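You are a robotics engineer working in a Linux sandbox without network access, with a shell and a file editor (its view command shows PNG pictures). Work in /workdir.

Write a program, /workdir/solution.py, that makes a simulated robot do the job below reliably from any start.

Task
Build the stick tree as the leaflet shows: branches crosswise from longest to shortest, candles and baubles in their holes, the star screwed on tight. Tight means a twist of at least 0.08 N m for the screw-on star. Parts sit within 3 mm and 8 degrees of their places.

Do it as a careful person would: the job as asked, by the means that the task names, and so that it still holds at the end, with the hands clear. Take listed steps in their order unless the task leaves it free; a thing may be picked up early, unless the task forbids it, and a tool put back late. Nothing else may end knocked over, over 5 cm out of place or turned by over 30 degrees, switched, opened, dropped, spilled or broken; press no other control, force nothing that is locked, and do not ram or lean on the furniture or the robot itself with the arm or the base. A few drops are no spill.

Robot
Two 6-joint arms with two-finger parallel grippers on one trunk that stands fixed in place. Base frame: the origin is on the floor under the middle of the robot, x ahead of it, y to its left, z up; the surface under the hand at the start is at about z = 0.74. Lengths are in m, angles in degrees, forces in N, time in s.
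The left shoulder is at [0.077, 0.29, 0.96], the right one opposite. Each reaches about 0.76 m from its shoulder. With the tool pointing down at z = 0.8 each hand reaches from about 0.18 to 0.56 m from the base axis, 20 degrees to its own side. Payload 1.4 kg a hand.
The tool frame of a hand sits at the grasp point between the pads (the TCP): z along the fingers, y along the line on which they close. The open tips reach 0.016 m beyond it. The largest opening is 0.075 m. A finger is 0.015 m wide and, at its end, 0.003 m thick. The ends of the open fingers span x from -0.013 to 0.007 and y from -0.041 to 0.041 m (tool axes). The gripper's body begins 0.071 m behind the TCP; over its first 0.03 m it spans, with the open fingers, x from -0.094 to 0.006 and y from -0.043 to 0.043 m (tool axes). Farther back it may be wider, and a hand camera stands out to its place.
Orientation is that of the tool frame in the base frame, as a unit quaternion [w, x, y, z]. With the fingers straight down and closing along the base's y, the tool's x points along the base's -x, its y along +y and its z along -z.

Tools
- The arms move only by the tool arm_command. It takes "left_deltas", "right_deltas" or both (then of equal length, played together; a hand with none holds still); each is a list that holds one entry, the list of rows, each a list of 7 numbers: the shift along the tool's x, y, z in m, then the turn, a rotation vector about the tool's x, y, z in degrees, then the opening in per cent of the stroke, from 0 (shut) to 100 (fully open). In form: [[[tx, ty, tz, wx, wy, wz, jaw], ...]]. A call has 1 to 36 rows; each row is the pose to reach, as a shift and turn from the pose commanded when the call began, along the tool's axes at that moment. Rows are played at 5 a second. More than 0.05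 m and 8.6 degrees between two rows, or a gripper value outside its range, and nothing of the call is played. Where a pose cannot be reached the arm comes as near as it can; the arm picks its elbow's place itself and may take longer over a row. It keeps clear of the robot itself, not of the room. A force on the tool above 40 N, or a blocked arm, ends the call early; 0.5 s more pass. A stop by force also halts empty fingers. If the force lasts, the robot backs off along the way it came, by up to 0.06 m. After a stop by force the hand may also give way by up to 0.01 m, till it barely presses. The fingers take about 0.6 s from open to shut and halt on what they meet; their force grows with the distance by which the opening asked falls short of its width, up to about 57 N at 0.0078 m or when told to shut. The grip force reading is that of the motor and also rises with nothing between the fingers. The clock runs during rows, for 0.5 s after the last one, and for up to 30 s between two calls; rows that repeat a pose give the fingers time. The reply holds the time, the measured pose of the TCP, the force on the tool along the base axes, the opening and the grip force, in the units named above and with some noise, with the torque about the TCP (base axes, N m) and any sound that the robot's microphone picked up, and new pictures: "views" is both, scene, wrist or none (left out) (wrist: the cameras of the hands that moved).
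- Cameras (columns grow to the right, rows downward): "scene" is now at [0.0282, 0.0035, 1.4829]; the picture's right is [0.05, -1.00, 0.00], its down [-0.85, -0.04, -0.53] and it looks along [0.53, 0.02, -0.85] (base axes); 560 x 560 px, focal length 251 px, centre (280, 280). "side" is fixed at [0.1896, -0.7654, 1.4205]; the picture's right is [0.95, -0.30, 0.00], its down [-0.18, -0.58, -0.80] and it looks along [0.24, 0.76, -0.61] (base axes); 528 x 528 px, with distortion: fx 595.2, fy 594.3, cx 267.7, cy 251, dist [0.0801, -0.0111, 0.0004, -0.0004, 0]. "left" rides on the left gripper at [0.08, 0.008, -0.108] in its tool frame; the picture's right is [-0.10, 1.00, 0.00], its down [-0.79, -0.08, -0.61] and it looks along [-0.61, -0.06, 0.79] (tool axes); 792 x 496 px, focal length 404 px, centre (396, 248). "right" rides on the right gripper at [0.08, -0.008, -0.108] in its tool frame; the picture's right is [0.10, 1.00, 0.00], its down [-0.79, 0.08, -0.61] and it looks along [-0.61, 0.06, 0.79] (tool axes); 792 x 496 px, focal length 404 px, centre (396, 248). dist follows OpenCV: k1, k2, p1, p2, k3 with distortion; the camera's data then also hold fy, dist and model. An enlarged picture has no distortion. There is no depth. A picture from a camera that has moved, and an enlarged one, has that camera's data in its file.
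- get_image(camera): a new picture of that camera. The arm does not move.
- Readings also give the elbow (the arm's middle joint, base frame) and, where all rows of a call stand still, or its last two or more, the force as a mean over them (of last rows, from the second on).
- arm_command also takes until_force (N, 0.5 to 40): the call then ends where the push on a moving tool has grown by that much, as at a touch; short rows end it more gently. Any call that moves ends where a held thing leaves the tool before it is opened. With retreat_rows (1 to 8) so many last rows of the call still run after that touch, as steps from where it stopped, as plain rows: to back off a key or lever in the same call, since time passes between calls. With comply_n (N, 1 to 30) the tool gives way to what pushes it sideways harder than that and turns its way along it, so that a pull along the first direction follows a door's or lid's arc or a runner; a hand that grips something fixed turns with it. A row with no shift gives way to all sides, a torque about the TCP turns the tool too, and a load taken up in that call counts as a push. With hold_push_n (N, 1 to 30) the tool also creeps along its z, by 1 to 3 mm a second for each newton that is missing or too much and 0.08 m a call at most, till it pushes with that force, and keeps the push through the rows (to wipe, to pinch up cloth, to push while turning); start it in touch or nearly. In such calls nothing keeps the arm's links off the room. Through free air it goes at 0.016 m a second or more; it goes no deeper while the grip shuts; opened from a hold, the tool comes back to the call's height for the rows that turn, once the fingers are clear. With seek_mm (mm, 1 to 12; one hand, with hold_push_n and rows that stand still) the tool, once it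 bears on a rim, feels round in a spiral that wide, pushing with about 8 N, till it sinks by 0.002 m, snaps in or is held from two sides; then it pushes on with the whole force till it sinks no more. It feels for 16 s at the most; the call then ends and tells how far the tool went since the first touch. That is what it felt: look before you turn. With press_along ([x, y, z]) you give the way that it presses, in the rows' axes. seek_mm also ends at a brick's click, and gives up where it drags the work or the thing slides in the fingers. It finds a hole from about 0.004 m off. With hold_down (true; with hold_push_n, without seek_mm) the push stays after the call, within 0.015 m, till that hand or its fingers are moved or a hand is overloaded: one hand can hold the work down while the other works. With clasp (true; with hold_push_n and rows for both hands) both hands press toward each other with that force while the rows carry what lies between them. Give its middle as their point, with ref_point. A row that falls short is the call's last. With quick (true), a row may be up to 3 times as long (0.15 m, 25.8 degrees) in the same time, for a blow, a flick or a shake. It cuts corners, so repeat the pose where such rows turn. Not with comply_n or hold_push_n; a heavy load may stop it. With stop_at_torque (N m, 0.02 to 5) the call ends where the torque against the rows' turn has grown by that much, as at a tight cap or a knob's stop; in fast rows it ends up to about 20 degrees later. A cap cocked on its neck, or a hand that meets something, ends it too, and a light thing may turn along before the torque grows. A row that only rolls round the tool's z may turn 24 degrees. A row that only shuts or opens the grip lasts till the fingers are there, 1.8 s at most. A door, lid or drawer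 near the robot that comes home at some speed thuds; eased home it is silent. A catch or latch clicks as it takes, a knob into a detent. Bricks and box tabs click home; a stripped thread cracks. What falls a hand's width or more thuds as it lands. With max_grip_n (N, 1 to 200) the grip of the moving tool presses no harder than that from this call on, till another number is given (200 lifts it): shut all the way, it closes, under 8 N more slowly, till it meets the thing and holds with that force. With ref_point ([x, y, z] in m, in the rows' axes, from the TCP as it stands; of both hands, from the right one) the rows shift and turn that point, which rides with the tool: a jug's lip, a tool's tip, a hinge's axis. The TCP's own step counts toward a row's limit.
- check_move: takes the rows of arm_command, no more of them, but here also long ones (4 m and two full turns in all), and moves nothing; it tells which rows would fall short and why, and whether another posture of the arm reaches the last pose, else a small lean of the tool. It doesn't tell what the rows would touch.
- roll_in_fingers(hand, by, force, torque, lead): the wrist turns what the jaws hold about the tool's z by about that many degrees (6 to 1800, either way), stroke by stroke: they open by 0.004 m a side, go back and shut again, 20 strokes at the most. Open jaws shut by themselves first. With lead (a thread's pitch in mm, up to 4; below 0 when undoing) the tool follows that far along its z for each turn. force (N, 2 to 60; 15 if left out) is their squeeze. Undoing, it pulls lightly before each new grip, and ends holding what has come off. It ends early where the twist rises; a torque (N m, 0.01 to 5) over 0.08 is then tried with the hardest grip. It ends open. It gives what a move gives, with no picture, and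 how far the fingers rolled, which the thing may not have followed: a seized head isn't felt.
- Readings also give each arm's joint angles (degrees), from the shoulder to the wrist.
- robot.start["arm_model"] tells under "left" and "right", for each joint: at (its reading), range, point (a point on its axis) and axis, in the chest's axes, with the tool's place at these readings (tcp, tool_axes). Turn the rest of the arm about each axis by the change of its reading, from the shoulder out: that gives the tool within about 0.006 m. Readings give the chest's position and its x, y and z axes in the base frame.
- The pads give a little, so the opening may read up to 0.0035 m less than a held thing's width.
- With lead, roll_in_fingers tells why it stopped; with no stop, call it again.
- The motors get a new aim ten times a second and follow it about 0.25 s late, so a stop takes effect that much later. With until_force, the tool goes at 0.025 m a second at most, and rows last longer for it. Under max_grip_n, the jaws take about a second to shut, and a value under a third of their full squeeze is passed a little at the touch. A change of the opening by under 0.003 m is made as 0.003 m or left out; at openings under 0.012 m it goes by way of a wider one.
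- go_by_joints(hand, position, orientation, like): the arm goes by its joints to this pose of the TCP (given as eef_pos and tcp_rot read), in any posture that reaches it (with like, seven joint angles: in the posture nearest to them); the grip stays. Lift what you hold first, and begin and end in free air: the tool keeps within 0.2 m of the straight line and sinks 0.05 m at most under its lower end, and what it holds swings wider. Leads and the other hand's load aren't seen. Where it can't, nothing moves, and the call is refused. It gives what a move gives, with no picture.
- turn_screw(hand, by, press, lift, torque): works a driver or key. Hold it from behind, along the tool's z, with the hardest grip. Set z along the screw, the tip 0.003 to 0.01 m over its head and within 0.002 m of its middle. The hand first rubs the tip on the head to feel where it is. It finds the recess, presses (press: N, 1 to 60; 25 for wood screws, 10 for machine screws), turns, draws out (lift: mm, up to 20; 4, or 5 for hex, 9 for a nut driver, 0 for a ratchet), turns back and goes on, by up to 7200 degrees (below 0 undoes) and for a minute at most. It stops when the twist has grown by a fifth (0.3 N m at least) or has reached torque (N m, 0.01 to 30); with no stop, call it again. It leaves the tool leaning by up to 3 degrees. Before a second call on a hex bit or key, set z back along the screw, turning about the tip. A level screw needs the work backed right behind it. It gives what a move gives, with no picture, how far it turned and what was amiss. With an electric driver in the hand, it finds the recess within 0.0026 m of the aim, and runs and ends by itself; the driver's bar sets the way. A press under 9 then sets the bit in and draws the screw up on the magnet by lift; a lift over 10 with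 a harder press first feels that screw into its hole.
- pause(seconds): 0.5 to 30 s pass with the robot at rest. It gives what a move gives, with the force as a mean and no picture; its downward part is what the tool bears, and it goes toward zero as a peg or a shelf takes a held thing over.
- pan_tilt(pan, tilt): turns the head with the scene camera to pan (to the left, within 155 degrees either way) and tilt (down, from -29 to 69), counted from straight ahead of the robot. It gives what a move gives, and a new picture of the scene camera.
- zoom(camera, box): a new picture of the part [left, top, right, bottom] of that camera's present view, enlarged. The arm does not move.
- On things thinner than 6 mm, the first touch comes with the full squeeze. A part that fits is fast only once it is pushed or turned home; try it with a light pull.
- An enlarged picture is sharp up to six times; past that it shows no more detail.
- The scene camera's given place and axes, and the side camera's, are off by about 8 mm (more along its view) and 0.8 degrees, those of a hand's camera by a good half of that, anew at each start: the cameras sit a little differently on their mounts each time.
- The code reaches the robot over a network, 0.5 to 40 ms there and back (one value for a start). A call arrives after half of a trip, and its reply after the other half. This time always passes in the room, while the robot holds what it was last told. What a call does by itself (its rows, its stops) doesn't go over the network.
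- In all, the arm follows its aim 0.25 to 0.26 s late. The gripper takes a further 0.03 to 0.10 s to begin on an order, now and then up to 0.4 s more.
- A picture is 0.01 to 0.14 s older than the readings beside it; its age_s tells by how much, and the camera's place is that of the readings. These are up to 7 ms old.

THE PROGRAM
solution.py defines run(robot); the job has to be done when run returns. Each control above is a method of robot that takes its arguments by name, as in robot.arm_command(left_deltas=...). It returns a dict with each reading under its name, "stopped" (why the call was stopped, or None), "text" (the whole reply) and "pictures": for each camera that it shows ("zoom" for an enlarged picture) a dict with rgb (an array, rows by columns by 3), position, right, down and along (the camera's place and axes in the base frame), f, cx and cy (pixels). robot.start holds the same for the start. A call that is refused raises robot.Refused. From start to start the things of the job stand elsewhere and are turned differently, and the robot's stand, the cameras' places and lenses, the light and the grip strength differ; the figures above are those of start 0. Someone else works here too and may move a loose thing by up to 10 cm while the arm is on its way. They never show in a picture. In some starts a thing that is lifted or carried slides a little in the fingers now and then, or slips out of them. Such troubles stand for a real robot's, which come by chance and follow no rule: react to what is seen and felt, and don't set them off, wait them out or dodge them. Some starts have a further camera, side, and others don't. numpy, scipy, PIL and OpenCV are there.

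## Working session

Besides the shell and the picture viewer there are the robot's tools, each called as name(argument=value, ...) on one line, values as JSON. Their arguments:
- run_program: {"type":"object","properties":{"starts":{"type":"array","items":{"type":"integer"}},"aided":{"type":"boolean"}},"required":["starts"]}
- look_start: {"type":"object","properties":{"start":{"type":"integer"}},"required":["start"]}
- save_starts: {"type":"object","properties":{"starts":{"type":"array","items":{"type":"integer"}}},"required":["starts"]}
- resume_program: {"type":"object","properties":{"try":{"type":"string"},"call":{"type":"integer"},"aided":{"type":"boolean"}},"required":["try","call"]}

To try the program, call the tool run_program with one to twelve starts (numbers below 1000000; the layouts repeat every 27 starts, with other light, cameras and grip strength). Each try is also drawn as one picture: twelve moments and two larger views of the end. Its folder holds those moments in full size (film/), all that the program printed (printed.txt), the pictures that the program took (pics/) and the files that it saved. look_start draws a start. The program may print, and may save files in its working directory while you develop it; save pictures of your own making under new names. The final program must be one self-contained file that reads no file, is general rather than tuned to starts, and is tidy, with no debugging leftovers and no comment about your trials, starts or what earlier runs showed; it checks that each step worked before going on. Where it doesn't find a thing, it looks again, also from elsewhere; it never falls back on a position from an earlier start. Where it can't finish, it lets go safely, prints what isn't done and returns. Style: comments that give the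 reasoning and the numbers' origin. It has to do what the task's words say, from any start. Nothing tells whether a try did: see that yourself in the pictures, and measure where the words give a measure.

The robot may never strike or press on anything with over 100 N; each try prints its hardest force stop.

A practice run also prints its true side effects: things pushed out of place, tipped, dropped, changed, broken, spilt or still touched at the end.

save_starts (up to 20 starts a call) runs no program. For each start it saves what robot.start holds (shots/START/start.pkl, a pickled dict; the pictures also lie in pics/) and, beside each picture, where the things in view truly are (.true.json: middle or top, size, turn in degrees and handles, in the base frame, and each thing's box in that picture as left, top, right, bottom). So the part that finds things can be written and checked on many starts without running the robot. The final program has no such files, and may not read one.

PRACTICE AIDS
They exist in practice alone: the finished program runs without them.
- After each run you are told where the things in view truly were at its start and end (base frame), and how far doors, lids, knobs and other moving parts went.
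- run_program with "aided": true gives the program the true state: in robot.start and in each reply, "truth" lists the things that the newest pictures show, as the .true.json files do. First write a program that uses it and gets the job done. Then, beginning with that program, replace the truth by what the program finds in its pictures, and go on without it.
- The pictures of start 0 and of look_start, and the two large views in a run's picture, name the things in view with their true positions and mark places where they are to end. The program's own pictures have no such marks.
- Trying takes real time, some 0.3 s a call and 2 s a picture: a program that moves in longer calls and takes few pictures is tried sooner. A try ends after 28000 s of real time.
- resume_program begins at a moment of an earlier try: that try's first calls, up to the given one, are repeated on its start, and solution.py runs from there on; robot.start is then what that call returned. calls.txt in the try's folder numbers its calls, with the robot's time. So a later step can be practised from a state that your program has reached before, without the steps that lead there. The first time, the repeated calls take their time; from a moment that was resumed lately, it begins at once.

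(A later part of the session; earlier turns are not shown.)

```bash
cd /workdir && cat src/parts.py src/body.py src/eye.py
```

```text
# ---------------------------------------------------------------- the kit
# Sizes are measured from enlarged pictures of the parts. Each part's z is its upright direction.

BRANCH_LENGTHS = (0.250, 0.225, 0.200, 0.175, 0.150, 0.125, 0.100, 0.075)
BRANCH_WIDTH, BRANCH_HEIGHT, SQUARE_HOLE = 0.028, 0.020, 0.013
ORNAMENT_ON = {0: "candle", 1: "candle", 4: "bauble", 5: "bauble"}  # by the branch's level, as on the leaflet
ROUND_HOLE, HOLE_FROM_END = 0.00655, 0.011
SOCKET_TOP, SOCKET_DEPTH, BOARD_HEIGHT = 0.060, 0.040, 0.009
ROD_WIDTH, ROD_SHAFT, ROD_NECK, ROD_LENGTH = 0.012, 0.198, 0.202, 0.212
STEM_WIDTH, STEM_LENGTH = 0.006, 0.013
CANDLE_WIDTH, CANDLE_TOP, FLAME_TOP = 0.013, 0.0485, 0.064
BALL_RADIUS, BALL_CENTRE = 0.0095, 0.0217
STAR_OUTER, STAR_INNER, STAR_THICKNESS, STAR_CENTRE, SLEEVE_WIDTH = 0.030, 0.0135, 0.012, 0.034, 0.015
RACK_HEIGHT, RACK_HOLES = 0.0147, (-0.0825, -0.0275, 0.0275, 0.0825)


def foot_shape():
    s = Shape().prism(oblong(0.114), 0, 0.020, "red", radius=0.003, low_weight=0.3)
    s.prism(oblong(0.0378), 0.020, SOCKET_TOP, "brown", low="seam", radius=0.0003)
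    s.hole(oblong(0.0131), SOCKET_TOP, "brown")
    return s.box((0.114, 0.114), 0, 0.020).box((0.0378, 0.0378), 0.020, SOCKET_TOP)


def block_shape(x, y, height, holes=()):
    s = Shape().prism(oblong(x, y), 0, height, "brown", low_weight=0.3).box((x, y), 0, height)
    for at in holes:
        s.hole(circle(ROUND_HOLE, (0, at)), height, "brown")
    return s


def rod_shape():
    s = Shape().prism(oblong(ROD_WIDTH), 0.002, ROD_SHAFT, "wood")
    s.prism(oblong(0.75 * ROD_WIDTH), 0, 0.002, "any", taper=1 / 0.75, high=None)
    s.prism(oblong(ROD_WIDTH), ROD_SHAFT, ROD_NECK, "wood", taper=0.75, low=None)
    s.prism(circle(0.006), ROD_NECK, ROD_LENGTH - 0.0013, "brass", smooth=True, low=None, high=None)
    s.prism(circle(0.006), ROD_LENGTH - 0.0013, ROD_LENGTH, "brass", taper=0.6, smooth=True, low=None)
    return s.box((ROD_WIDTH, ROD_WIDTH), 0, ROD_NECK).post(0.006, ROD_NECK, ROD_LENGTH)


def branch_shape(level):
    length = BRANCH_LENGTHS[level]
    s = Shape().prism(oblong(length, BRANCH_WIDTH), -BRANCH_HEIGHT / 2, BRANCH_HEIGHT / 2, "green", radius=0.0004,
                      end_weight=3)  # only the ends tell the branches apart
    for up in (1, -1):
        s.hole(oblong(SQUARE_HOLE), up * BRANCH_HEIGHT / 2, "green", up)
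    for end in (-1, 1) if level in ORNAMENT_ON else ():
        s.hole(circle(ROUND_HOLE, (end * (length / 2 - HOLE_FROM_END), 0)), BRANCH_HEIGHT / 2, "green")
    s.length = length
    return s.box((length, BRANCH_WIDTH), -BRANCH_HEIGHT / 2, BRANCH_HEIGHT / 2)


def stem_shape():
    return Shape().prism(circle(STEM_WIDTH), 0, STEM_LENGTH, "wood", smooth=True, high=None).post(STEM_WIDTH, 0, STEM_LENGTH)


def candle_shape():
    s = stem_shape().prism(circle(CANDLE_WIDTH), STEM_LENGTH, CANDLE_TOP, "white", smooth=True)
    s.prism(circle(0.0045), CANDLE_TOP, 0.054, "flame", taper=1.5, smooth=True, low=None, high=None)
    s.prism(circle(0.0068), 0.054, FLAME_TOP, "flame", taper=0.25, smooth=True, low=None, high=None)
    return s.post(CANDLE_WIDTH, STEM_LENGTH, CANDLE_TOP).post(0.007, CANDLE_TOP, FLAME_TOP)


def bauble_shape():
    s = stem_shape().ball((0, 0, BALL_CENTRE), BALL_RADIUS, "red")
    return s.post(2 * BALL_RADIUS, BALL_CENTRE - BALL_RADIUS, BALL_CENTRE + BALL_RADIUS)


def star_shape():
    """The star stands in its x-z plane, on the mouth of its sleeve."""
    angle = np.radians(90 + 36 * np.arange(10))
    outline = np.column_stack([np.cos(angle), np.sin(angle)]) * np.tile([STAR_OUTER, STAR_INNER], 5)[:, None]
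    frame, half = pose(rot([np.pi / 2, 0, 0]), (0, 0, STAR_CENTRE)), STAR_THICKNESS / 2
    s = Shape().prism(outline, -half, half, "yellow", convex=False, frame=frame)
    for i in range(0, 10, 2):
        s.lump(apply(frame, [(*outline[j % 10], z) for j in (i - 1, i, i + 1, i + 5) for z in (-half, half)]))
        arm = frame @ pose(rot_z(np.degrees(angle[i])))
        s.box((0.018, 0.014), -half, half, (0.009, 0), arm).box((0.011, 0.006), -half, half, (0.0235, 0), arm)
    s.prism(circle(SLEEVE_WIDTH), 0, 0.020, "brass", smooth=True, high=None)
    return s.post(SLEEVE_WIDTH, 0, 0.024)


SHAPES = {"rod": rod_shape(), "candle": candle_shape(), "bauble": bauble_shape(), "star": star_shape()}
SHAPES.update({f"branch {i + 1}": branch_shape(i) for i in range(len(BRANCH_LENGTHS))})

# How far a fit may move a part (m along, degrees about the base axes): one that was just found, one that
# stands in a hole, and one that was measured before.
FOUND = ((0.01, 0.01, 0.004), (6, 6, 10))
SEATED = ((0.001, 0.001, 0.0005), (1, 1, 2))
NUDGED = (0.001, 1)
DRIFT = (0.0003, 0.3)  # added after each look, so that old pictures fade


def part(name, T, doubt=FOUND):
    return Thing(SHAPES[name], T, doubt, name)


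LYING = rot([0, np.pi / 2, 0])  # lays a part's upright direction along x


def resting(name):
    """A turn in which a part rests on a level top, and how high its origin is then."""
    return {"rod": (LYING, ROD_WIDTH / 2), "candle": (LYING, CANDLE_WIDTH / 2), "bauble": (np.eye(3), 0.0),
            "star": (LYING @ rot_z(90), SLEEVE_WIDTH / 2)}.get(name, (np.eye(3), BRANCH_HEIGHT / 2))


def fixtures(foot):
    """The foot and what is built round it, from the foot's pose (its underside's middle, on the board)."""
    def at(x, y, z=0.0):
        return foot @ pose(None, (x, y, z))

    rack = block_shape(0.027, 0.205, RACK_HEIGHT, RACK_HOLES)
    board = Shape().prism(oblong(0.319, 0.800), -BOARD_HEIGHT, 0, "wood", low=None).box((0.319, 0.800), -0.03, 0)
    return [Thing(foot_shape(), at(0, 0), name="foot"),
            Thing(block_shape(0.032, 0.036, 0.0297), at(0.125, 0.075), name="holder"),
            Thing(rack, at(0.1233, 0.2477), name="rack"), Thing(rack, at(0.1233, -0.2477), name="rack"),
            Thing(board, at(-0.0105, 0), name="board")]


def surroundings(foot):
    """What the arms have to keep off besides the kit: the table, the peg, the leaflet, the tray and the walls."""
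    s = Shape().box((1.2, 3.0), -0.3, -BOARD_HEIGHT, (0.385, 0)).post(0.006, -0.003, 0.009, (0.123, -0.075))
    s.box((0.25, 0.46), 0, 0.12, (0.39, 0.197)).box((0.2, 0.46), 0, 0.28, (0.43, 0.197))
    s.box((0.13, 0.11), -0.02, 0.02, (0.25, -0.185))
    s.box((0.2, 3.0), 0, 1.0, (0.57, 0)).box((3.0, 0.2), -0.5, 1.0, (0, 0.75))
    return Thing(s, foot.copy(), name="room")


def robot_stand():
    """The plate that the arms stand on, and the post of the head."""
    s = Shape().box((0.26, 0.86), 0.82, 0.895, (0.035, 0)).post(0.09, 0.85, 1.6).post(0.2, 1.4, 1.62, (0.02, 0))
    s.lump(list(itertools.product((-0.095, 0.168), (-0.43, 0.43), (0.82, 0.895))))
    return Thing(s, np.eye(4), name="stand")
# ---------------------------------------------------------------- room for the arms
# An arm is a string of beads (x, y, z, radius), measured from pictures that one hand took of the other.

FULL_OPENING = 0.075


def finger_beads():
    """One finger with its pad at y = 0. Rows: tool z, least and most x, thickness."""
    rows = ((0.0142, -0.009, 0.005, 0.0036), (0.009, -0.014, 0.0055, 0.004), (0.003, -0.019, 0.006, 0.0046),
            (-0.003, -0.024, 0.006, 0.0056), (-0.010, -0.030, 0.0065, 0.0075), (-0.019, -0.037, 0.007, 0.011),
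            (-0.030, -0.050, 0.008, 0.015), (-0.046, -0.096, 0.009, 0.021))
    return np.array([(x, t / 2, z, t / 2) for z, low, high, t in rows
                     for x in np.linspace(low + t / 2, high - t / 2, int((high - low) / max(t, 0.0055)) + 1)])


def palm_beads(hand):
    beads = [(x, y, -0.070, 0.015) for x in np.linspace(-0.083, -0.011, 4) for y in np.linspace(-0.033, 0.033, 4)]
    beads += [(-0.044, 0, z, 0.033) for z in (-0.1, -0.125, -0.15, -0.175)] + [(-0.078, 0, -0.1, 0.02)]
    beads += [(x, 0.004 * SIDE[hand], -0.118, 0.013) for x in np.linspace(0, 0.06, 5)]
    return np.array(beads + [(0.083, 0.008 * SIDE[hand], -0.115, 0.019)])


FINGER = finger_beads()
PALM = {hand: palm_beads(hand) for hand in HANDS}


def moved_beads(T, beads):
    return np.column_stack([beads[:, :3] @ T[:3, :3].T + T[:3, 3], beads[:, 3]])


def hand_beads(hand, opening):
    """Both fingers and the gripper's body, in the tool's frame."""
    finger = FINGER + (0, opening / 2, 0, 0)
    return np.vstack([finger, finger * (1, -1, 1, 1), PALM[hand]])


def link_weights():
    """The links' beads as mixtures of shoulder, elbow, forearm's root, wrist, hand's root and the motor that
    stands out from there, with their radii."""
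    spans = ((0, 1, 6, 0.042), (1, 2, 2, 0.05), (2, 3, 7, 0.04), (3, 4, 2, 0.045), (4, 5, 3, 0.036))
    rows = [(np.eye(6)[a] * (1 - s) + np.eye(6)[b] * s, r) for a, b, n, r in spans for s in np.linspace(0, 1, n)]
    return np.array([w for w, _ in rows[1:]]), np.array([r for _, r in rows[1:]])


LINK_MIX, LINK_RADII = link_weights()


def arm_beads(hand, q, carried):
    """The whole arm at joint angles q; `carried` are the beads that ride in the tool's frame."""
    T, points, axes = chain(hand, q)
    root = points[2] + rot(axes[1] * (q[1] - q[2]))[:, 2] * FOREARM[1]
    knots = np.array([points[1], points[2], root, points[3], points[4], points[4] + 0.068 * axes[4]])
    return np.vstack([np.column_stack([LINK_MIX @ knots, LINK_RADII]), moved_beads(T, carried)])


class Solids:
    """Things to keep off, and the beads of another arm, for quick measures of the gap to them."""

    def __init__(self, things, beads=None):
        rows = [(inv(t.T @ T), half, radius) for t in things for T, half, radius in t.shape.solids]
        self.turn = np.hstack([T[:3, :3].T for T, _, _ in rows])
        self.shift = np.hstack([T[:3, 3] for T, _, _ in rows])
        self.half, self.radius = np.hstack([half for _, half, _ in rows]), np.array([r for _, _, r in rows])
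        self.beads = beads

    def gaps(self, beads):
        """For each bead, the distance to the nearest solid; below 0 inside one."""
        out = abs(beads[:, :3] @ self.turn + self.shift) - self.half
        x, y, z = out[:, 0::3], out[:, 1::3], out[:, 2::3]
        far = np.sqrt(np.maximum(x, 0) ** 2 + np.maximum(y, 0) ** 2 + np.maximum(z, 0) ** 2)
        far = (far + np.minimum(np.maximum(np.maximum(x, y), z), 0) - self.radius).min(1)
        if self.beads is not None:
            far = np.minimum(far, (cdist(beads[:, :3], self.beads[:, :3]) - self.beads[:, 3]).min(1))
        return far - beads[:, 3]

    def gap(self, beads):
        return float(self.gaps(beads).min())


class Cover:
    """Beads as something that hides what lies behind them from a camera."""

    def __init__(self, beads, margin=0.0015, carrier=None):
        self.beads, self.margin, self.carrier = beads, margin, carrier
        self.T, self.shape, self.bounds = np.eye(4), self, (np.zeros(3), np.inf)

    def hides(self, eye, points, margin):
        centres = self.beads[:, :3] - eye
        apart = np.linalg.norm(centres, axis=1)
        keep = apart > self.beads[:, 3] + 0.03  # a hand's camera is not hidden by its own mount
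        sight = points - eye
        length = np.linalg.norm(sight, axis=1, keepdims=True)
        along = sight / length @ centres[keep].T
        reach = np.clip(along, 0, length)
        return (apart[keep] ** 2 - 2 * along * reach + reach ** 2 < (self.beads[keep, 3] + margin) ** 2).any(1)


def find_way(start, goal, beads_at, joint_room, solids, margin, rng):
    """Joint angles from start to goal whose straight links keep `margin` from the solids, or None.
    Two trees grow toward each other, from near the direct line outward; then corners are cut."""
    ends = [(q, beads_at(q), solids.gap(beads_at(q))) for q in (start, goal)]
    least_room = min(2, joint_room(start) - 0.1, joint_room(goal) - 0.1)

    def room(q):
        """The gap beyond what is asked. An end that lies closer than the margin has to be left at a slope."""
        beads = beads_at(q)
        need = min([margin] + [g - 0.003 + 0.2 * abs(beads - b).max() for _, b, g in ends])
        if joint_room(q) < least_room:
            return -1.0
        return solids.gap(beads) - need

    def reach(a, b):
        """The share of the way from a to b that is free."""
        length, s = max(abs(b - a) @ (0.6, 0.6, 0.5, 0.3, 0.25, 0.15), 1e-6), 0.0
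        step = 0.004
        while s < 1:
            ahead = min(1.0, s + step / length)
            spare = room(a + ahead * (b - a))
            if spare < 0:
                return s
            s, step = ahead, max(0.006, spare)
        return 1.0

    if reach(start, goal) == 1:
        return [start, goal]
    trees = [[[start]], [[goal]]]
    for attempt in range(600):
        aim = start + rng.random() * (goal - start) + rng.normal(size=6) * min(0.15 + attempt / 150, 0.9)
        aim[1] -= 0.1
        ways = []
        for tree in trees if attempt % 2 else trees[::-1]:
            near = min(tree, key=lambda way: abs(way[-1] - aim).sum())
            share = reach(near[-1], aim)
            if share < 0.15:
                break
            aim = near[-1] + (share if share == 1 else 0.8 * share) * (aim - near[-1])
            tree.append(near + [aim])
            ways.append(tree[-1])
        if len(ways) == 2 and np.allclose(ways[0][-1], ways[1][-1]):
            first, second = ways if attempt % 2 else ways[::-1]
            way = first + second[-2::-1]
            for _ in range(25):
                i, j = np.sort(rng.integers(0, len(way) - 1, 2))
                a, b = (way[k] + rng.choice([0, rng.random(), 1]) * (way[k + 1] - way[k]) for k in (i, j))
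                if i < j and reach(a, b) == 1:
                    way = way[:i + 1] + [a, b] + way[j + 1:]
                    way = [q for k, q in enumerate(way) if k == 0 or abs(q - way[k - 1]).max() > 1e-9]
            return way
    return None
def finger_outline(opening):
    """The edges of both fingers as the hand's own camera sees them (tool frame), fitted to many pictures."""
    outer = np.array([(2.1, 5.3, 15.9), (4.9, 7.8, -11.1), (4.6, 18.9, -37)]) / 1000 + (0, opening / 2, 0)
    inner = np.array([(-6.5, 0.4, 16.1), (-20.3, 0.7, 2.3), (-47.9, 2.5, -29)]) / 1000 + (0, opening / 2, 0)
    s = Shape()
    for k in (-1, 1):
        A, B = outer * (1, k, 1), inner * (1, k, 1)
        for i in range(2):
            s.edge(A[i], A[i + 1], (1, 0, 0), unit((-1, k, 0)), "black")
            s.edge(B[i], B[i + 1], (0, -k, 0), unit((-1, 0, 1)), "black")
        tip = np.array([A[0, 0], k * (opening / 2 + 0.0003), A[0, 2]])
        s.edge(tip, B[0], (0, -k, 0), (0, 0, 1), "black", weight=0.5)
        s.edge(tip, A[0], (1, 0, 0), (0, 0, 1), "black")
    return s
```

```bash
cd /workdir && cat src/fit.py src/survey.py
```

```text
# ---------------------------------------------------------------- fitting shapes to pictures


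def paint_match(rgb, paint):
    """How well colours (0-255) suit a paint, from 0 to 1. The limits are wide, as the colour cast differs."""
    r, g, b = (rgb[..., i].astype(np.float32) + 4 for i in range(3))

    def above(x, low, high):
        return np.clip((x - low) / (high - low), 0, 1)

    if paint == "green":
        return above(g / np.maximum(r, b), 1.15, 1.35)
    if paint == "red":
        return above(r / g, 1.5, 1.9) * above(b / g, 0.6, 0.8)
    if paint == "brown":
        return above(r / g, 1.02, 1.15) * above(-r / g, -4.0, -3.0)
    if paint == "wood":
        return above(r / b, 1.15, 1.4) * above(r / g, 0.9, 1.0) * above(-r / g, -2.2, -1.8)
    if paint == "white":
        return above(np.minimum(np.minimum(r, g), b) / np.maximum(r, g), 0.4, 0.6) * above(g, 25, 50)
    if paint in ("yellow", "brass"):
        return np.maximum(above(g / b, 1.3, 1.7), above(g, 200, 240)) * above(r / g, 0.8, 0.9) * above(-r / g, -2.2, -1.8)
    if paint == "flame":
        return above(r / g, 1.2, 1.5) * above(g / b, 1.1, 1.5)
    if paint == "black":
        return above(-np.maximum(r, g), -170, -110)
    return np.ones_like(r)


class View:
    """A picture with its lens, taken by `camera` (a Thing whose axes are right, down, along)."""

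    def __init__(self, picture, camera):
        self.rgb, self.camera = picture["rgb"], camera
        self.f, self.centre = picture["f"], np.array([picture["cx"], picture["cy"]]) - 0.5
        self.size = np.array(self.rgb.shape[1::-1])
        self.soft = cv2.GaussianBlur(self.rgb.astype(np.float32), (0, 0), 0.7)

    def project(self, points):
        c = apply(inv(self.camera.T), points)
        depth = np.maximum(c[..., 2], 1e-4)
        return self.centre + self.f * c[..., :2] / depth[..., None], depth

    def ray(self, uv):
        xy = (np.asarray(uv, float) - self.centre) / self.f
        return np.concatenate([xy, np.ones_like(xy[..., :1])], -1) @ self.camera.T[:3, :3].T

    def on_level(self, uv, z):
        ray = self.ray(uv)
        return self.camera.p + ray * ((z - self.camera.p[2]) / ray[..., 2:])

    def inside(self, uv, margin=3):
        return ((uv >= margin) & (uv < self.size - 1 - margin)).all(-1)

    def shows(self, thing):
        """Whether any of a thing may be in the picture."""
        centre, radius = thing.shape.bounds
        uv, depth = self.project(apply(thing.T, centre))
        margin = radius * self.f * 1.5 / depth
        return bool(((uv > -margin) & (uv < self.size + margin)).all())

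    def colours(self, uv):
        flat = uv.reshape(len(uv), -1, 2).astype(np.float32)
        got = cv2.remap(self.soft, flat, None, cv2.INTER_LINEAR, borderMode=cv2.BORDER_REPLICATE)
        return got.reshape(*uv.shape[:-1], 3)


def told_pose(picture):
    R = np.column_stack([picture["right"], picture["down"], picture["along"]])
    return pose(Rotation.from_matrix(R).as_matrix(), picture["position"])


def hidden(eye, points, things, margin):
    """Which points lie behind one of the things. The last millimetre of each sight line is let off."""
    sight = eye - points
    points = points + 0.001 * sight / np.linalg.norm(sight, axis=1, keepdims=True)
    mask = np.zeros(len(points), bool)
    if not len(points):
        return mask
    # Only a thing whose bounding ball meets the cone round the sight lines needs the full test.
    far = np.linalg.norm(sight, axis=1)
    axis = unit(-sight.mean(0))
    cone = math.acos(min(1.0, (-sight @ axis / far).min()))
    for thing in things:
        centre, radius = thing.shape.bounds
        to = thing.T[:3, :3] @ centre + thing.T[:3, 3] - eye
        apart = math.sqrt(to @ to)
        if apart > radius and (apart - radius > far.max() or
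                               math.acos(max(-1.0, min(1.0, to @ axis / apart))) > cone + math.asin(radius / apart)):
            continue
        back = inv(thing.T)
        mask |= thing.shape.hides(apply(back, eye), apply(back, points), getattr(thing, "margin", margin))
    return mask


class Trace:
    """The edge points of one thing in one view, with the colour steps found across them."""

    def __init__(self, view, thing, others, reach, spacing):
        self.view, self.thing = view, thing
        eye = view.camera.p
        t = thing.shape.outline_points(apply(inv(thing.T), eye), spacing / view.f)
        points = apply(thing.T, t[:, :3])
        uv, depth = view.project(points)
        keep = view.inside(uv) & (depth > 0.03)
        self.expected = int(keep.sum())
        keep[keep] = ~hidden(eye, points[keep], [thing], -0.0003)
        keep[keep] = ~hidden(eye, points[keep], [o for o in others if o is not thing], -0.0002)
        t, points, uv = t[keep], points[keep], uv[keep]
        self.local, self.weight, self.uv, self.n = t[:, :3], t[:, 11], uv, len(t)
        self.steps = np.arange(-reach, reach + 1)
        if not self.n:
            return
        R = thing.T[:3, :3]
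        tangent = view.project(points + 1e-4 * t[:, 3:6] @ R.T)[0] - uv
        tangent /= np.linalg.norm(tangent, axis=1, keepdims=True) + 1e-12
        normal = tangent[:, ::-1] * (1, -1)
        inward = view.project(points + 1e-4 * t[:, 6:9] @ R.T)[0] - uv
        self.normal = normal * np.where((normal * inward).sum(1) < 0, -1, 1)[:, None]
        across = np.arange(-reach - 3, reach + 4)[None, :, None, None] * self.normal[:, None, None]
        along = np.array([-1.5, 0, 1.5])[None, None, :, None] * tangent[:, None, None]
        rgb = view.colours(uv[:, None, None] + across + along).mean(2)
        # The root evens out steps in bright and in dark places.
        tone = np.sqrt(rgb + 6)
        step = tone[:, 4:-2] - tone[:, 2:-4]
        self.slope = np.linalg.norm(rgb[:, 4:-2] - rgb[:, 2:-4], axis=2)
        strength = np.linalg.norm(step, axis=2) + np.linalg.norm(step - step.mean(2, keepdims=True), axis=2)
        match = np.ones_like(strength)
        for paint in np.unique(t[:, 9]).astype(int):
            rows = t[:, 9] == paint
            match[rows] = paint_match(rgb[rows, 6:], PAINTS[paint])
        rim = t[:, 10] == RIM
        match[rim] *= step[rim].sum(2) > 0
        self.strength = np.clip(strength - 0.15, 0, None) * match
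        self.score = self.strength / (self.strength + 1.0)

    def best_shift(self, spread):
        """The shift in the picture at which most points lie on a step, and their mean score there."""
        reach = self.steps[-1]
        stride = max(1, reach // 20)
        grid = np.arange(-(reach // stride), reach // stride + 1) * stride
        shifts = np.stack(np.meshgrid(grid, grid), -1).reshape(-1, 2)
        shifts = shifts[np.linalg.norm(shifts, axis=1) <= reach]
        score = ndimage.gaussian_filter1d(ndimage.maximum_filter1d(self.score, 2 * (spread // 2) + stride, axis=1),
                                          max(0.5, spread / 2), axis=1)
        index = np.rint(self.normal @ shifts.T).astype(int) + reach
        votes = self.weight @ np.take_along_axis(score, index, 1) / self.weight.sum()
        best = np.argmax(votes * (1 - 0.15 * (shifts ** 2).sum(1) / reach ** 2))
        return shifts[best], votes[best]

    def pick(self, width, shift=(0, 0)):
        """Take for each point the best step near where it is expected, to a fraction of a pixel."""
        off = self.steps - (self.normal @ shift)[:, None]
        peak = np.zeros_like(self.score, bool)
        peak[:, 1:-1] = (self.slope[:, 1:-1] >= self.slope[:, :-2]) & (self.slope[:, 1:-1] > self.slope[:, 2:])
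        merit = self.score * peak * np.exp(-0.5 * (off / width) ** 2) * (abs(off) < 2.5 * width)
        k = np.clip(merit.argmax(1), 1, len(self.steps) - 2)
        i = np.arange(self.n)
        a, b, c = self.slope[i, k - 1], self.slope[i, k], self.slope[i, k + 1]
        fraction = np.clip(0.5 * (c - a) / np.maximum(2 * b - a - c, 1e-6), -0.5, 0.5)
        self.found = (self.uv * self.normal).sum(1) + self.steps[k] + fraction
        self.trust = self.weight * np.clip(2 * self.score[i, k], 0, 1) * (merit[i, k] > 0.01)

    def misfit(self):
        """Pixels by which each point misses its step, and their change with a move of the point (base axes)."""
        view = self.view
        points = apply(self.thing.T, self.local)
        uv, depth = view.project(points)
        slant = ((uv - view.centre) * self.normal).sum(1)
        rate = np.column_stack([self.normal * view.f, -slant]) / depth[:, None] @ view.camera.T[:3, :3].T
        return (uv * self.normal).sum(1) - self.found, rate, points

    def agreement(self, within=1.5):
        """The share of the points that lie on a clear step."""
        if not self.n:
            return 0.0
        return float((self.trust * (abs(self.misfit()[0]) < within)).sum() / self.weight.sum())


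def doubt_matrix(doubt):
    if isinstance(doubt, np.ndarray):
        return doubt
    return np.diag(np.concatenate([np.broadcast_to(doubt[0], 3), np.radians(np.broadcast_to(doubt[1], 3))]) ** 2)


def leeway(view, thing):
    """How far (m) the doubts let a thing lie from its expected place in a view."""
    far = np.linalg.norm(thing.p - view.camera.p)
    movers = [(thing, 0.03)] + ([] if thing.carrier is view.camera else [(view.camera, far), (thing.carrier, 0.15)])
    spreads = [(np.diag(doubt_matrix(x.doubt)), lever) for x, lever in movers if x and x.doubt is not None]
    return min(0.03, 2.5 * math.sqrt(sum(v[:3].max() + v[3:].max() * lever ** 2 for v, lever in spreads)))


def fit(pairs, others=(), search=0.0, rounds=(4, 2, 1.2), spacing=7):
    """Move the things and cameras that have a doubt until the edges lie on the pictures' colour steps.

    `pairs` are (view, thing); `search` (m; None: as the doubts allow) is how far each may be off at first, and
    `rounds` the pixels within which a step is sought after that. All that moved gets its remaining
    `covariance`. Returns the traces."""
    things = list({id(t): t for _, t in pairs}.values())
    blockers = things + [o for o in others if not any(o is t for t in things)]
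    free = list({id(x): x for v, t in pairs for x in (v.camera, t, t.carrier) if x and x.doubt is not None}.values())
    slot = {id(x): slice(6 * i, 6 * i + 6) for i, x in enumerate(free)}
    prior = {id(x): x.T.copy() for x in free}
    stiffness = [np.linalg.inv(doubt_matrix(x.doubt)) for x in free]
    traces, H = [], np.eye(6 * len(free))
    for turn, width in enumerate(rounds):
        traces = []
        for view, thing in pairs:
            reach = int(2.5 * width) + 2
            wide = 0 if turn else leeway(view, thing) if search is None else search
            reach += int(min(150, wide * view.f / max(0.05, np.linalg.norm(thing.p - view.camera.p))))
            trace = Trace(view, thing, blockers, reach, spacing)
            if trace.n:
                trace.pick(width, trace.best_shift(int(width))[0] if wide else (0, 0))
            traces.append(trace)
        for inner in range(5 if free else 0):
            H, g = np.zeros((6 * len(free),) * 2), np.zeros(6 * len(free))
            for x, K in zip(free, stiffness):
                s = slot[id(x)]
                H[s, s] += K
                g[s] += K @ difference(x.T, prior[id(x)])
            for trace in traces:
                camera, carrier = trace.view.camera, trace.thing.carrier
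                movers = [(trace.thing, 1)] + ([] if carrier is camera else [(carrier, 1), (camera, -1)])
                movers = [(x, sign) for x, sign in movers if id(x) in slot]
                if not trace.n or not movers:
                    continue
                miss, rate, points = trace.misfit()
                scale = max(0.5 * width, 0.6) if inner > 1 else max(width, np.median(abs(miss)))
                # Neighbouring points share their errors, so each counts as good to 1 px only.
                w = trace.trust / (1 + (miss / scale) ** 2)
                J = np.hstack([sign * np.hstack([rate, cross(points - x.p, rate)]) for x, sign in movers])
                index = np.r_[tuple(slot[id(x)] for x, _ in movers)]
                H[np.ix_(index, index)] += J.T @ (J * w[:, None])
                g[index] += J.T @ (w * miss)
            move = -np.linalg.solve(H, g)
            for x in free:
                d, old = move[slot[id(x)]], x.T
                x.T = pose(rot(d[3:]) @ old[:3, :3], old[:3, 3] + d[:3])
                for rider in (t for t in blockers if t.carrier is x):
                    rider.T = x.T @ inv(old) @ rider.T
                    if id(rider) in prior:
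                        prior[id(rider)] = x.T @ inv(old) @ prior[id(rider)]
    covariance = np.linalg.inv(H)
    for x in free:
        x.covariance = covariance[slot[id(x)], slot[id(x)]]
    return traces
# ---------------------------------------------------------------- finding the parts

BOARD_TOP = 0.749  # the task gives the table at 0.74; the arms' calibration takes up any difference


def stitched(pictures):
    """Enlarged pictures from one camera as one picture, blended where they overlap."""
    f = pictures[0]["f"]
    spans = np.array([[-p["cx"], -p["cy"], p["rgb"].shape[1] - p["cx"], p["rgb"].shape[0] - p["cy"]]
                      for p in pictures]) * [[f / p["f"]] for p in pictures]
    corner = spans[:, :2].min(0)
    size = tuple(int(v) for v in spans[:, 2:].max(0) - corner)
    total = np.zeros((size[1], size[0], 4), np.float32)
    for picture, span in zip(pictures, spans):
        ramps = [np.minimum(np.arange(1, n + 1), np.arange(n, 0, -1)) for n in picture["rgb"].shape[:2]]
        weight = np.outer(*ramps).astype(np.float32)[..., None]
        k = f / picture["f"]
        move = np.column_stack([k * np.eye(2), span[:2] - corner + (k - 1) / 2])
        total += cv2.warpAffine(np.dstack([picture["rgb"] * weight, weight]), move, size)
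    rgb = np.rint(total[..., :3] / np.maximum(total[..., 3:], 1e-6)).astype(np.uint8)
    return dict(pictures[0], rgb=rgb, cx=-corner[0], cy=-corner[1])


def patches(mask, least):
    """The pixels (column, row) of each connected patch with at least so many, largest first."""
    count, labels, stats, _ = cv2.connectedComponentsWithStats(mask.astype(np.uint8))
    found = []
    for i in sorted(range(1, count), key=lambda i: -stats[i, 4]):
        x, y, w, h, area = stats[i]
        if area >= least:
            found.append(np.argwhere(labels[y:y + h, x:x + w] == i)[:, ::-1] + (x, y))
    return found


def silhouettes(view, things, grow=0):
    """The pixels that the things cover."""
    mask = np.zeros(view.rgb.shape[:2], np.uint8)
    for thing in things:
        for corners in thing.shape.corners:
            uv, depth = view.project(apply(thing.T, corners))
            if depth.min() > 0.02:
                cv2.fillConvexPoly(mask, cv2.convexHull(np.rint(uv).astype(np.int32)), 1)
    return cv2.dilate(mask, np.ones((2 * grow + 1,) * 2, np.uint8)) > 0


def agreement(traces):
    """The share of all the traces' points that lie on a clear colour step."""
    weights = [t.weight.sum() for t in traces]
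    return float(np.dot(weights, [t.agreement() for t in traces]) / max(sum(weights), 8))


def best_fit(views, guesses, others, search, keep=3):
    """The guess that suits the views best once it is fitted, with its agreement."""
    if len(guesses) > keep:
        def promise(guess):
            traces = [Trace(view, guess, others, 4, 5) for view in views]
            return sum(t.weight.sum() * t.best_shift(1)[1] for t in traces if t.n) / max(8, sum(t.weight.sum() for t in traces))
        guesses = sorted(guesses, key=promise, reverse=True)[:keep]
    scores = [agreement(fit([(view, guess) for view in views], others, search, (3, 2, 1.2), 5)) for guess in guesses]
    return guesses[int(np.argmax(scores))], max(scores)


def find_foot(view):
    """The foot's pose from the red patch that comes nearest to its plate's size, or None."""
    found = []
    for pixels in patches(paint_match(view.soft, "red") > 0.5, 100):
        (x, y), sides, angle = cv2.minAreaRect(view.on_level(pixels, BOARD_TOP + 0.018)[:, :2].astype(np.float32))
        found.append((abs(np.array(sides) - 0.118).max(), pose(rot_z(wrap(angle, 90)), (x, y, BOARD_TOP))))
    misfit, T = min(found, key=lambda f: f[0], default=(1, None))
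    return T if misfit < 0.025 else None


class Bench:
    """All that is known of the table: what is fixed, the loose parts and the parts that are built in."""

    def __init__(self, foot):
        self.foot = foot
        self.fixed = fixtures(foot)
        self.room = [surroundings(foot), robot_stand()]
        self.loose, self.built = [], []
        # Ways through free air keep over the height of a lying part, in case one is not known.
        self.carpet = Thing(Shape().box((1.2, 3.0), -0.3, BRANCH_HEIGHT, (0.385, 0)), foot)

    def things(self, but=()):
        return [t for t in self.fixed + self.built + self.loose if not any(t is b for b in but)]

    def floor(self, p):
        """The height of the board or table under a point."""
        x, y, _ = apply(inv(self.foot), p)
        return BOARD_TOP if -0.170 < x < 0.149 and abs(y) < 0.4 else BOARD_TOP - BOARD_HEIGHT

    def on_floor(self, view, uv, height):
        """Where a sight line is `height` above the board or table."""
        return view.on_level(uv, self.floor(view.on_level(uv, BOARD_TOP + height)) + height)

    def on_table(self, p):
        x, y, _ = apply(inv(self.foot), p)
        return -0.26 < x < 0.45 and abs(y) < 0.75 and not (x > 0.268 and -0.03 < y < 0.43)  # not on the leaflet

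    def rack_holes(self):
        """Poses of an ornament in each hole of the racks."""
        return [rack.T @ pose(None, (0, y, RACK_HEIGHT - STEM_LENGTH))
                for rack in self.fixed if rack.name == "rack" for y in RACK_HOLES]

    def unexplained(self, view, mask, least, covers):
        """Patches in a mask, of at least `least` square metres, that no known thing accounts for."""
        found = []
        for pixels in patches(mask & ~silhouettes(view, [t for t in self.things() if t.name != "board"], 2), 12):
            p = view.on_level(pixels.mean(0), BOARD_TOP + 0.01)
            area = len(pixels) * (np.linalg.norm(p - view.camera.p) / view.f) ** 2
            ahead = (p - view.camera.p) @ view.camera.T[:3, 2] > 0
            if ahead and area > least and self.on_table(p) and not hidden(view.camera.p, p[None], covers, 0)[0]:
                found.append((pixels, area))
        return found

    def branch_guesses(self, view, names, covers):
        """For each square hole in green, and each green patch, the branches that could lie there."""
        for pixels, _ in self.unexplained(view, paint_match(view.soft, "green") > 0.5, 4e-4, covers):
            mask = np.zeros(view.rgb.shape[:2], np.uint8)
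            mask[pixels[:, 1], pixels[:, 0]] = 1
            filled = np.zeros_like(mask)
            cv2.drawContours(filled, cv2.findContours(mask, cv2.RETR_EXTERNAL, cv2.CHAIN_APPROX_SIMPLE)[0], -1, 1, -1)
            scale = view.f / np.linalg.norm(view.on_level(pixels.mean(0), BOARD_TOP) - view.camera.p)
            dark = (filled > 0) & (view.soft[..., 1] < 0.5 * np.percentile(view.soft[mask > 0, 1], 70))
            holes = [h.mean(0) for h in patches(dark, 6e-5 * scale ** 2) if np.ptp(h, axis=0).max() < 0.024 * scale]
            for seed, height in [(h, BRANCH_HEIGHT) for h in holes] + [(pixels.mean(0), 0.013)]:
                # Its heading is the one along which a strip stays green farthest to both sides.
                p = view.on_level(seed, BOARD_TOP + height)
                yaws, steps = np.radians(np.arange(0, 180, 1.5)), np.arange(-0.14, 0.1401, 0.002)
                along = np.column_stack([np.cos(yaws), np.sin(yaws), 0 * yaws])[:, None, None]
                strip = p + along * steps[:, None, None] + np.cross(UP, along) * np.array([-0.009, 0.009])[:, None]
                uv = np.clip(np.rint(view.project(strip)[0]).astype(int), 0, view.size - 1)
                green = filled[uv[..., 1], uv[..., 0]].all(2)
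                reach = np.array([side[:, len(steps) // 2:].cumprod(1).sum(1) for side in (green, green[:, ::-1])])
                best = np.flatnonzero(reach.sum(0) >= reach.sum(0).max() - 2)
                yaw = np.degrees(np.angle(np.exp(2j * yaws[best]).sum()) / 2)
                lengths = 0.004 * reach[:, best].max(1) - 0.006
                rolls = (0,) if height == BRANCH_HEIGHT else (0, np.pi / 2)
                yield [part(name, pose(rot_z(yaw) @ rot([roll, 0, 0]), (*p[:2], BOARD_TOP + 0.009)))
                       for name in names for roll in rolls if abs(SHAPES[name].length - lengths).min() < 0.02]

    def guesses(self, view, kind, names, covers):
        """Groups of poses, each group for one place where a part of this kind may be."""
        if kind == "branch":
            yield from self.branch_guesses(view, names, covers)
        elif kind == "rod":
            yield [part(kind, self.fixed[1].T.copy(), SEATED)]
        elif kind == "candle":
            yield from ([part(kind, T, SEATED)] for T in self.rack_holes())
        elif kind == "bauble":
            for pixels, area in self.unexplained(view, paint_match(view.soft, "red") > 0.5, 0.8e-4, covers):
                if area < 6e-4:
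                    p = self.on_floor(view, pixels.mean(0), BALL_CENTRE)
                    yield [part(kind, pose(None, p - BALL_CENTRE * UP))]
        elif kind == "star":
            # In bright light the star is as pale as the wood, but always yellower than what is round it.
            yellow = np.clip(view.soft[..., :2].min(2) - view.soft[..., 2], 0, 255).astype(np.uint8)
            mask = yellow > cv2.medianBlur(yellow, 2 * int(0.08 * view.f) + 1) + 22.0
            for pixels, area in self.unexplained(view, mask, 4e-4, covers):
                p = self.on_floor(view, pixels.mean(0), 0.010) - 0.004 * UP
                turns = [rot_z(yaw) @ LYING @ rot_z(90) for yaw in range(0, 360, 12)]
                if area < 25e-4:
                    yield [part(kind, pose(R, p - 0.032 * R[:, 2])) for R in turns]

    def look_over(self, view, wanted, covers):
        """Bring the loose parts up to date from a view. `wanted` names all that should lie about."""
        covers = covers + self.room[1:]
        for thing in list(self.loose):
            trace, = fit([(view, thing.copy(NUDGED))], self.things([thing]) + covers, 0, (1.5,), 5)
            if trace.n > 0.4 * trace.expected > 0 and trace.agreement() < 0.35:
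                self.loose.remove(thing)
        for kind in ("branch", "star", "bauble", "candle", "rod"):
            for _ in range(2):  # a part that lies against another shows better once that one is known
                missing = [name for name in self.missing(wanted) if name.startswith(kind)]
                groups = self.guesses(view, kind, sorted(set(missing)), covers) if missing else ()
                found = [best_fit([view], group, self.things() + covers, 0.004, 4) for group in groups if group]
                for thing, score in sorted(found, key=lambda f: -f[1]):
                    if score > 0.45 and thing.name in missing and not self.taken(thing):
                        thing.score = score
                        self.loose.append(thing)
                        missing.remove(thing.name)

    def missing(self, wanted):
        return list((Counter(wanted) - Counter(t.name for t in self.loose)).elements())

    def taken(self, thing):
        """Whether another part already fills this one's middle."""
        middle = np.append(apply(thing.T, thing.shape.beads[:, :3].mean(0)), 0)[None]
        return bool(self.loose + self.built) and Solids(self.loose + self.built).gap(middle) < 0.001
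```

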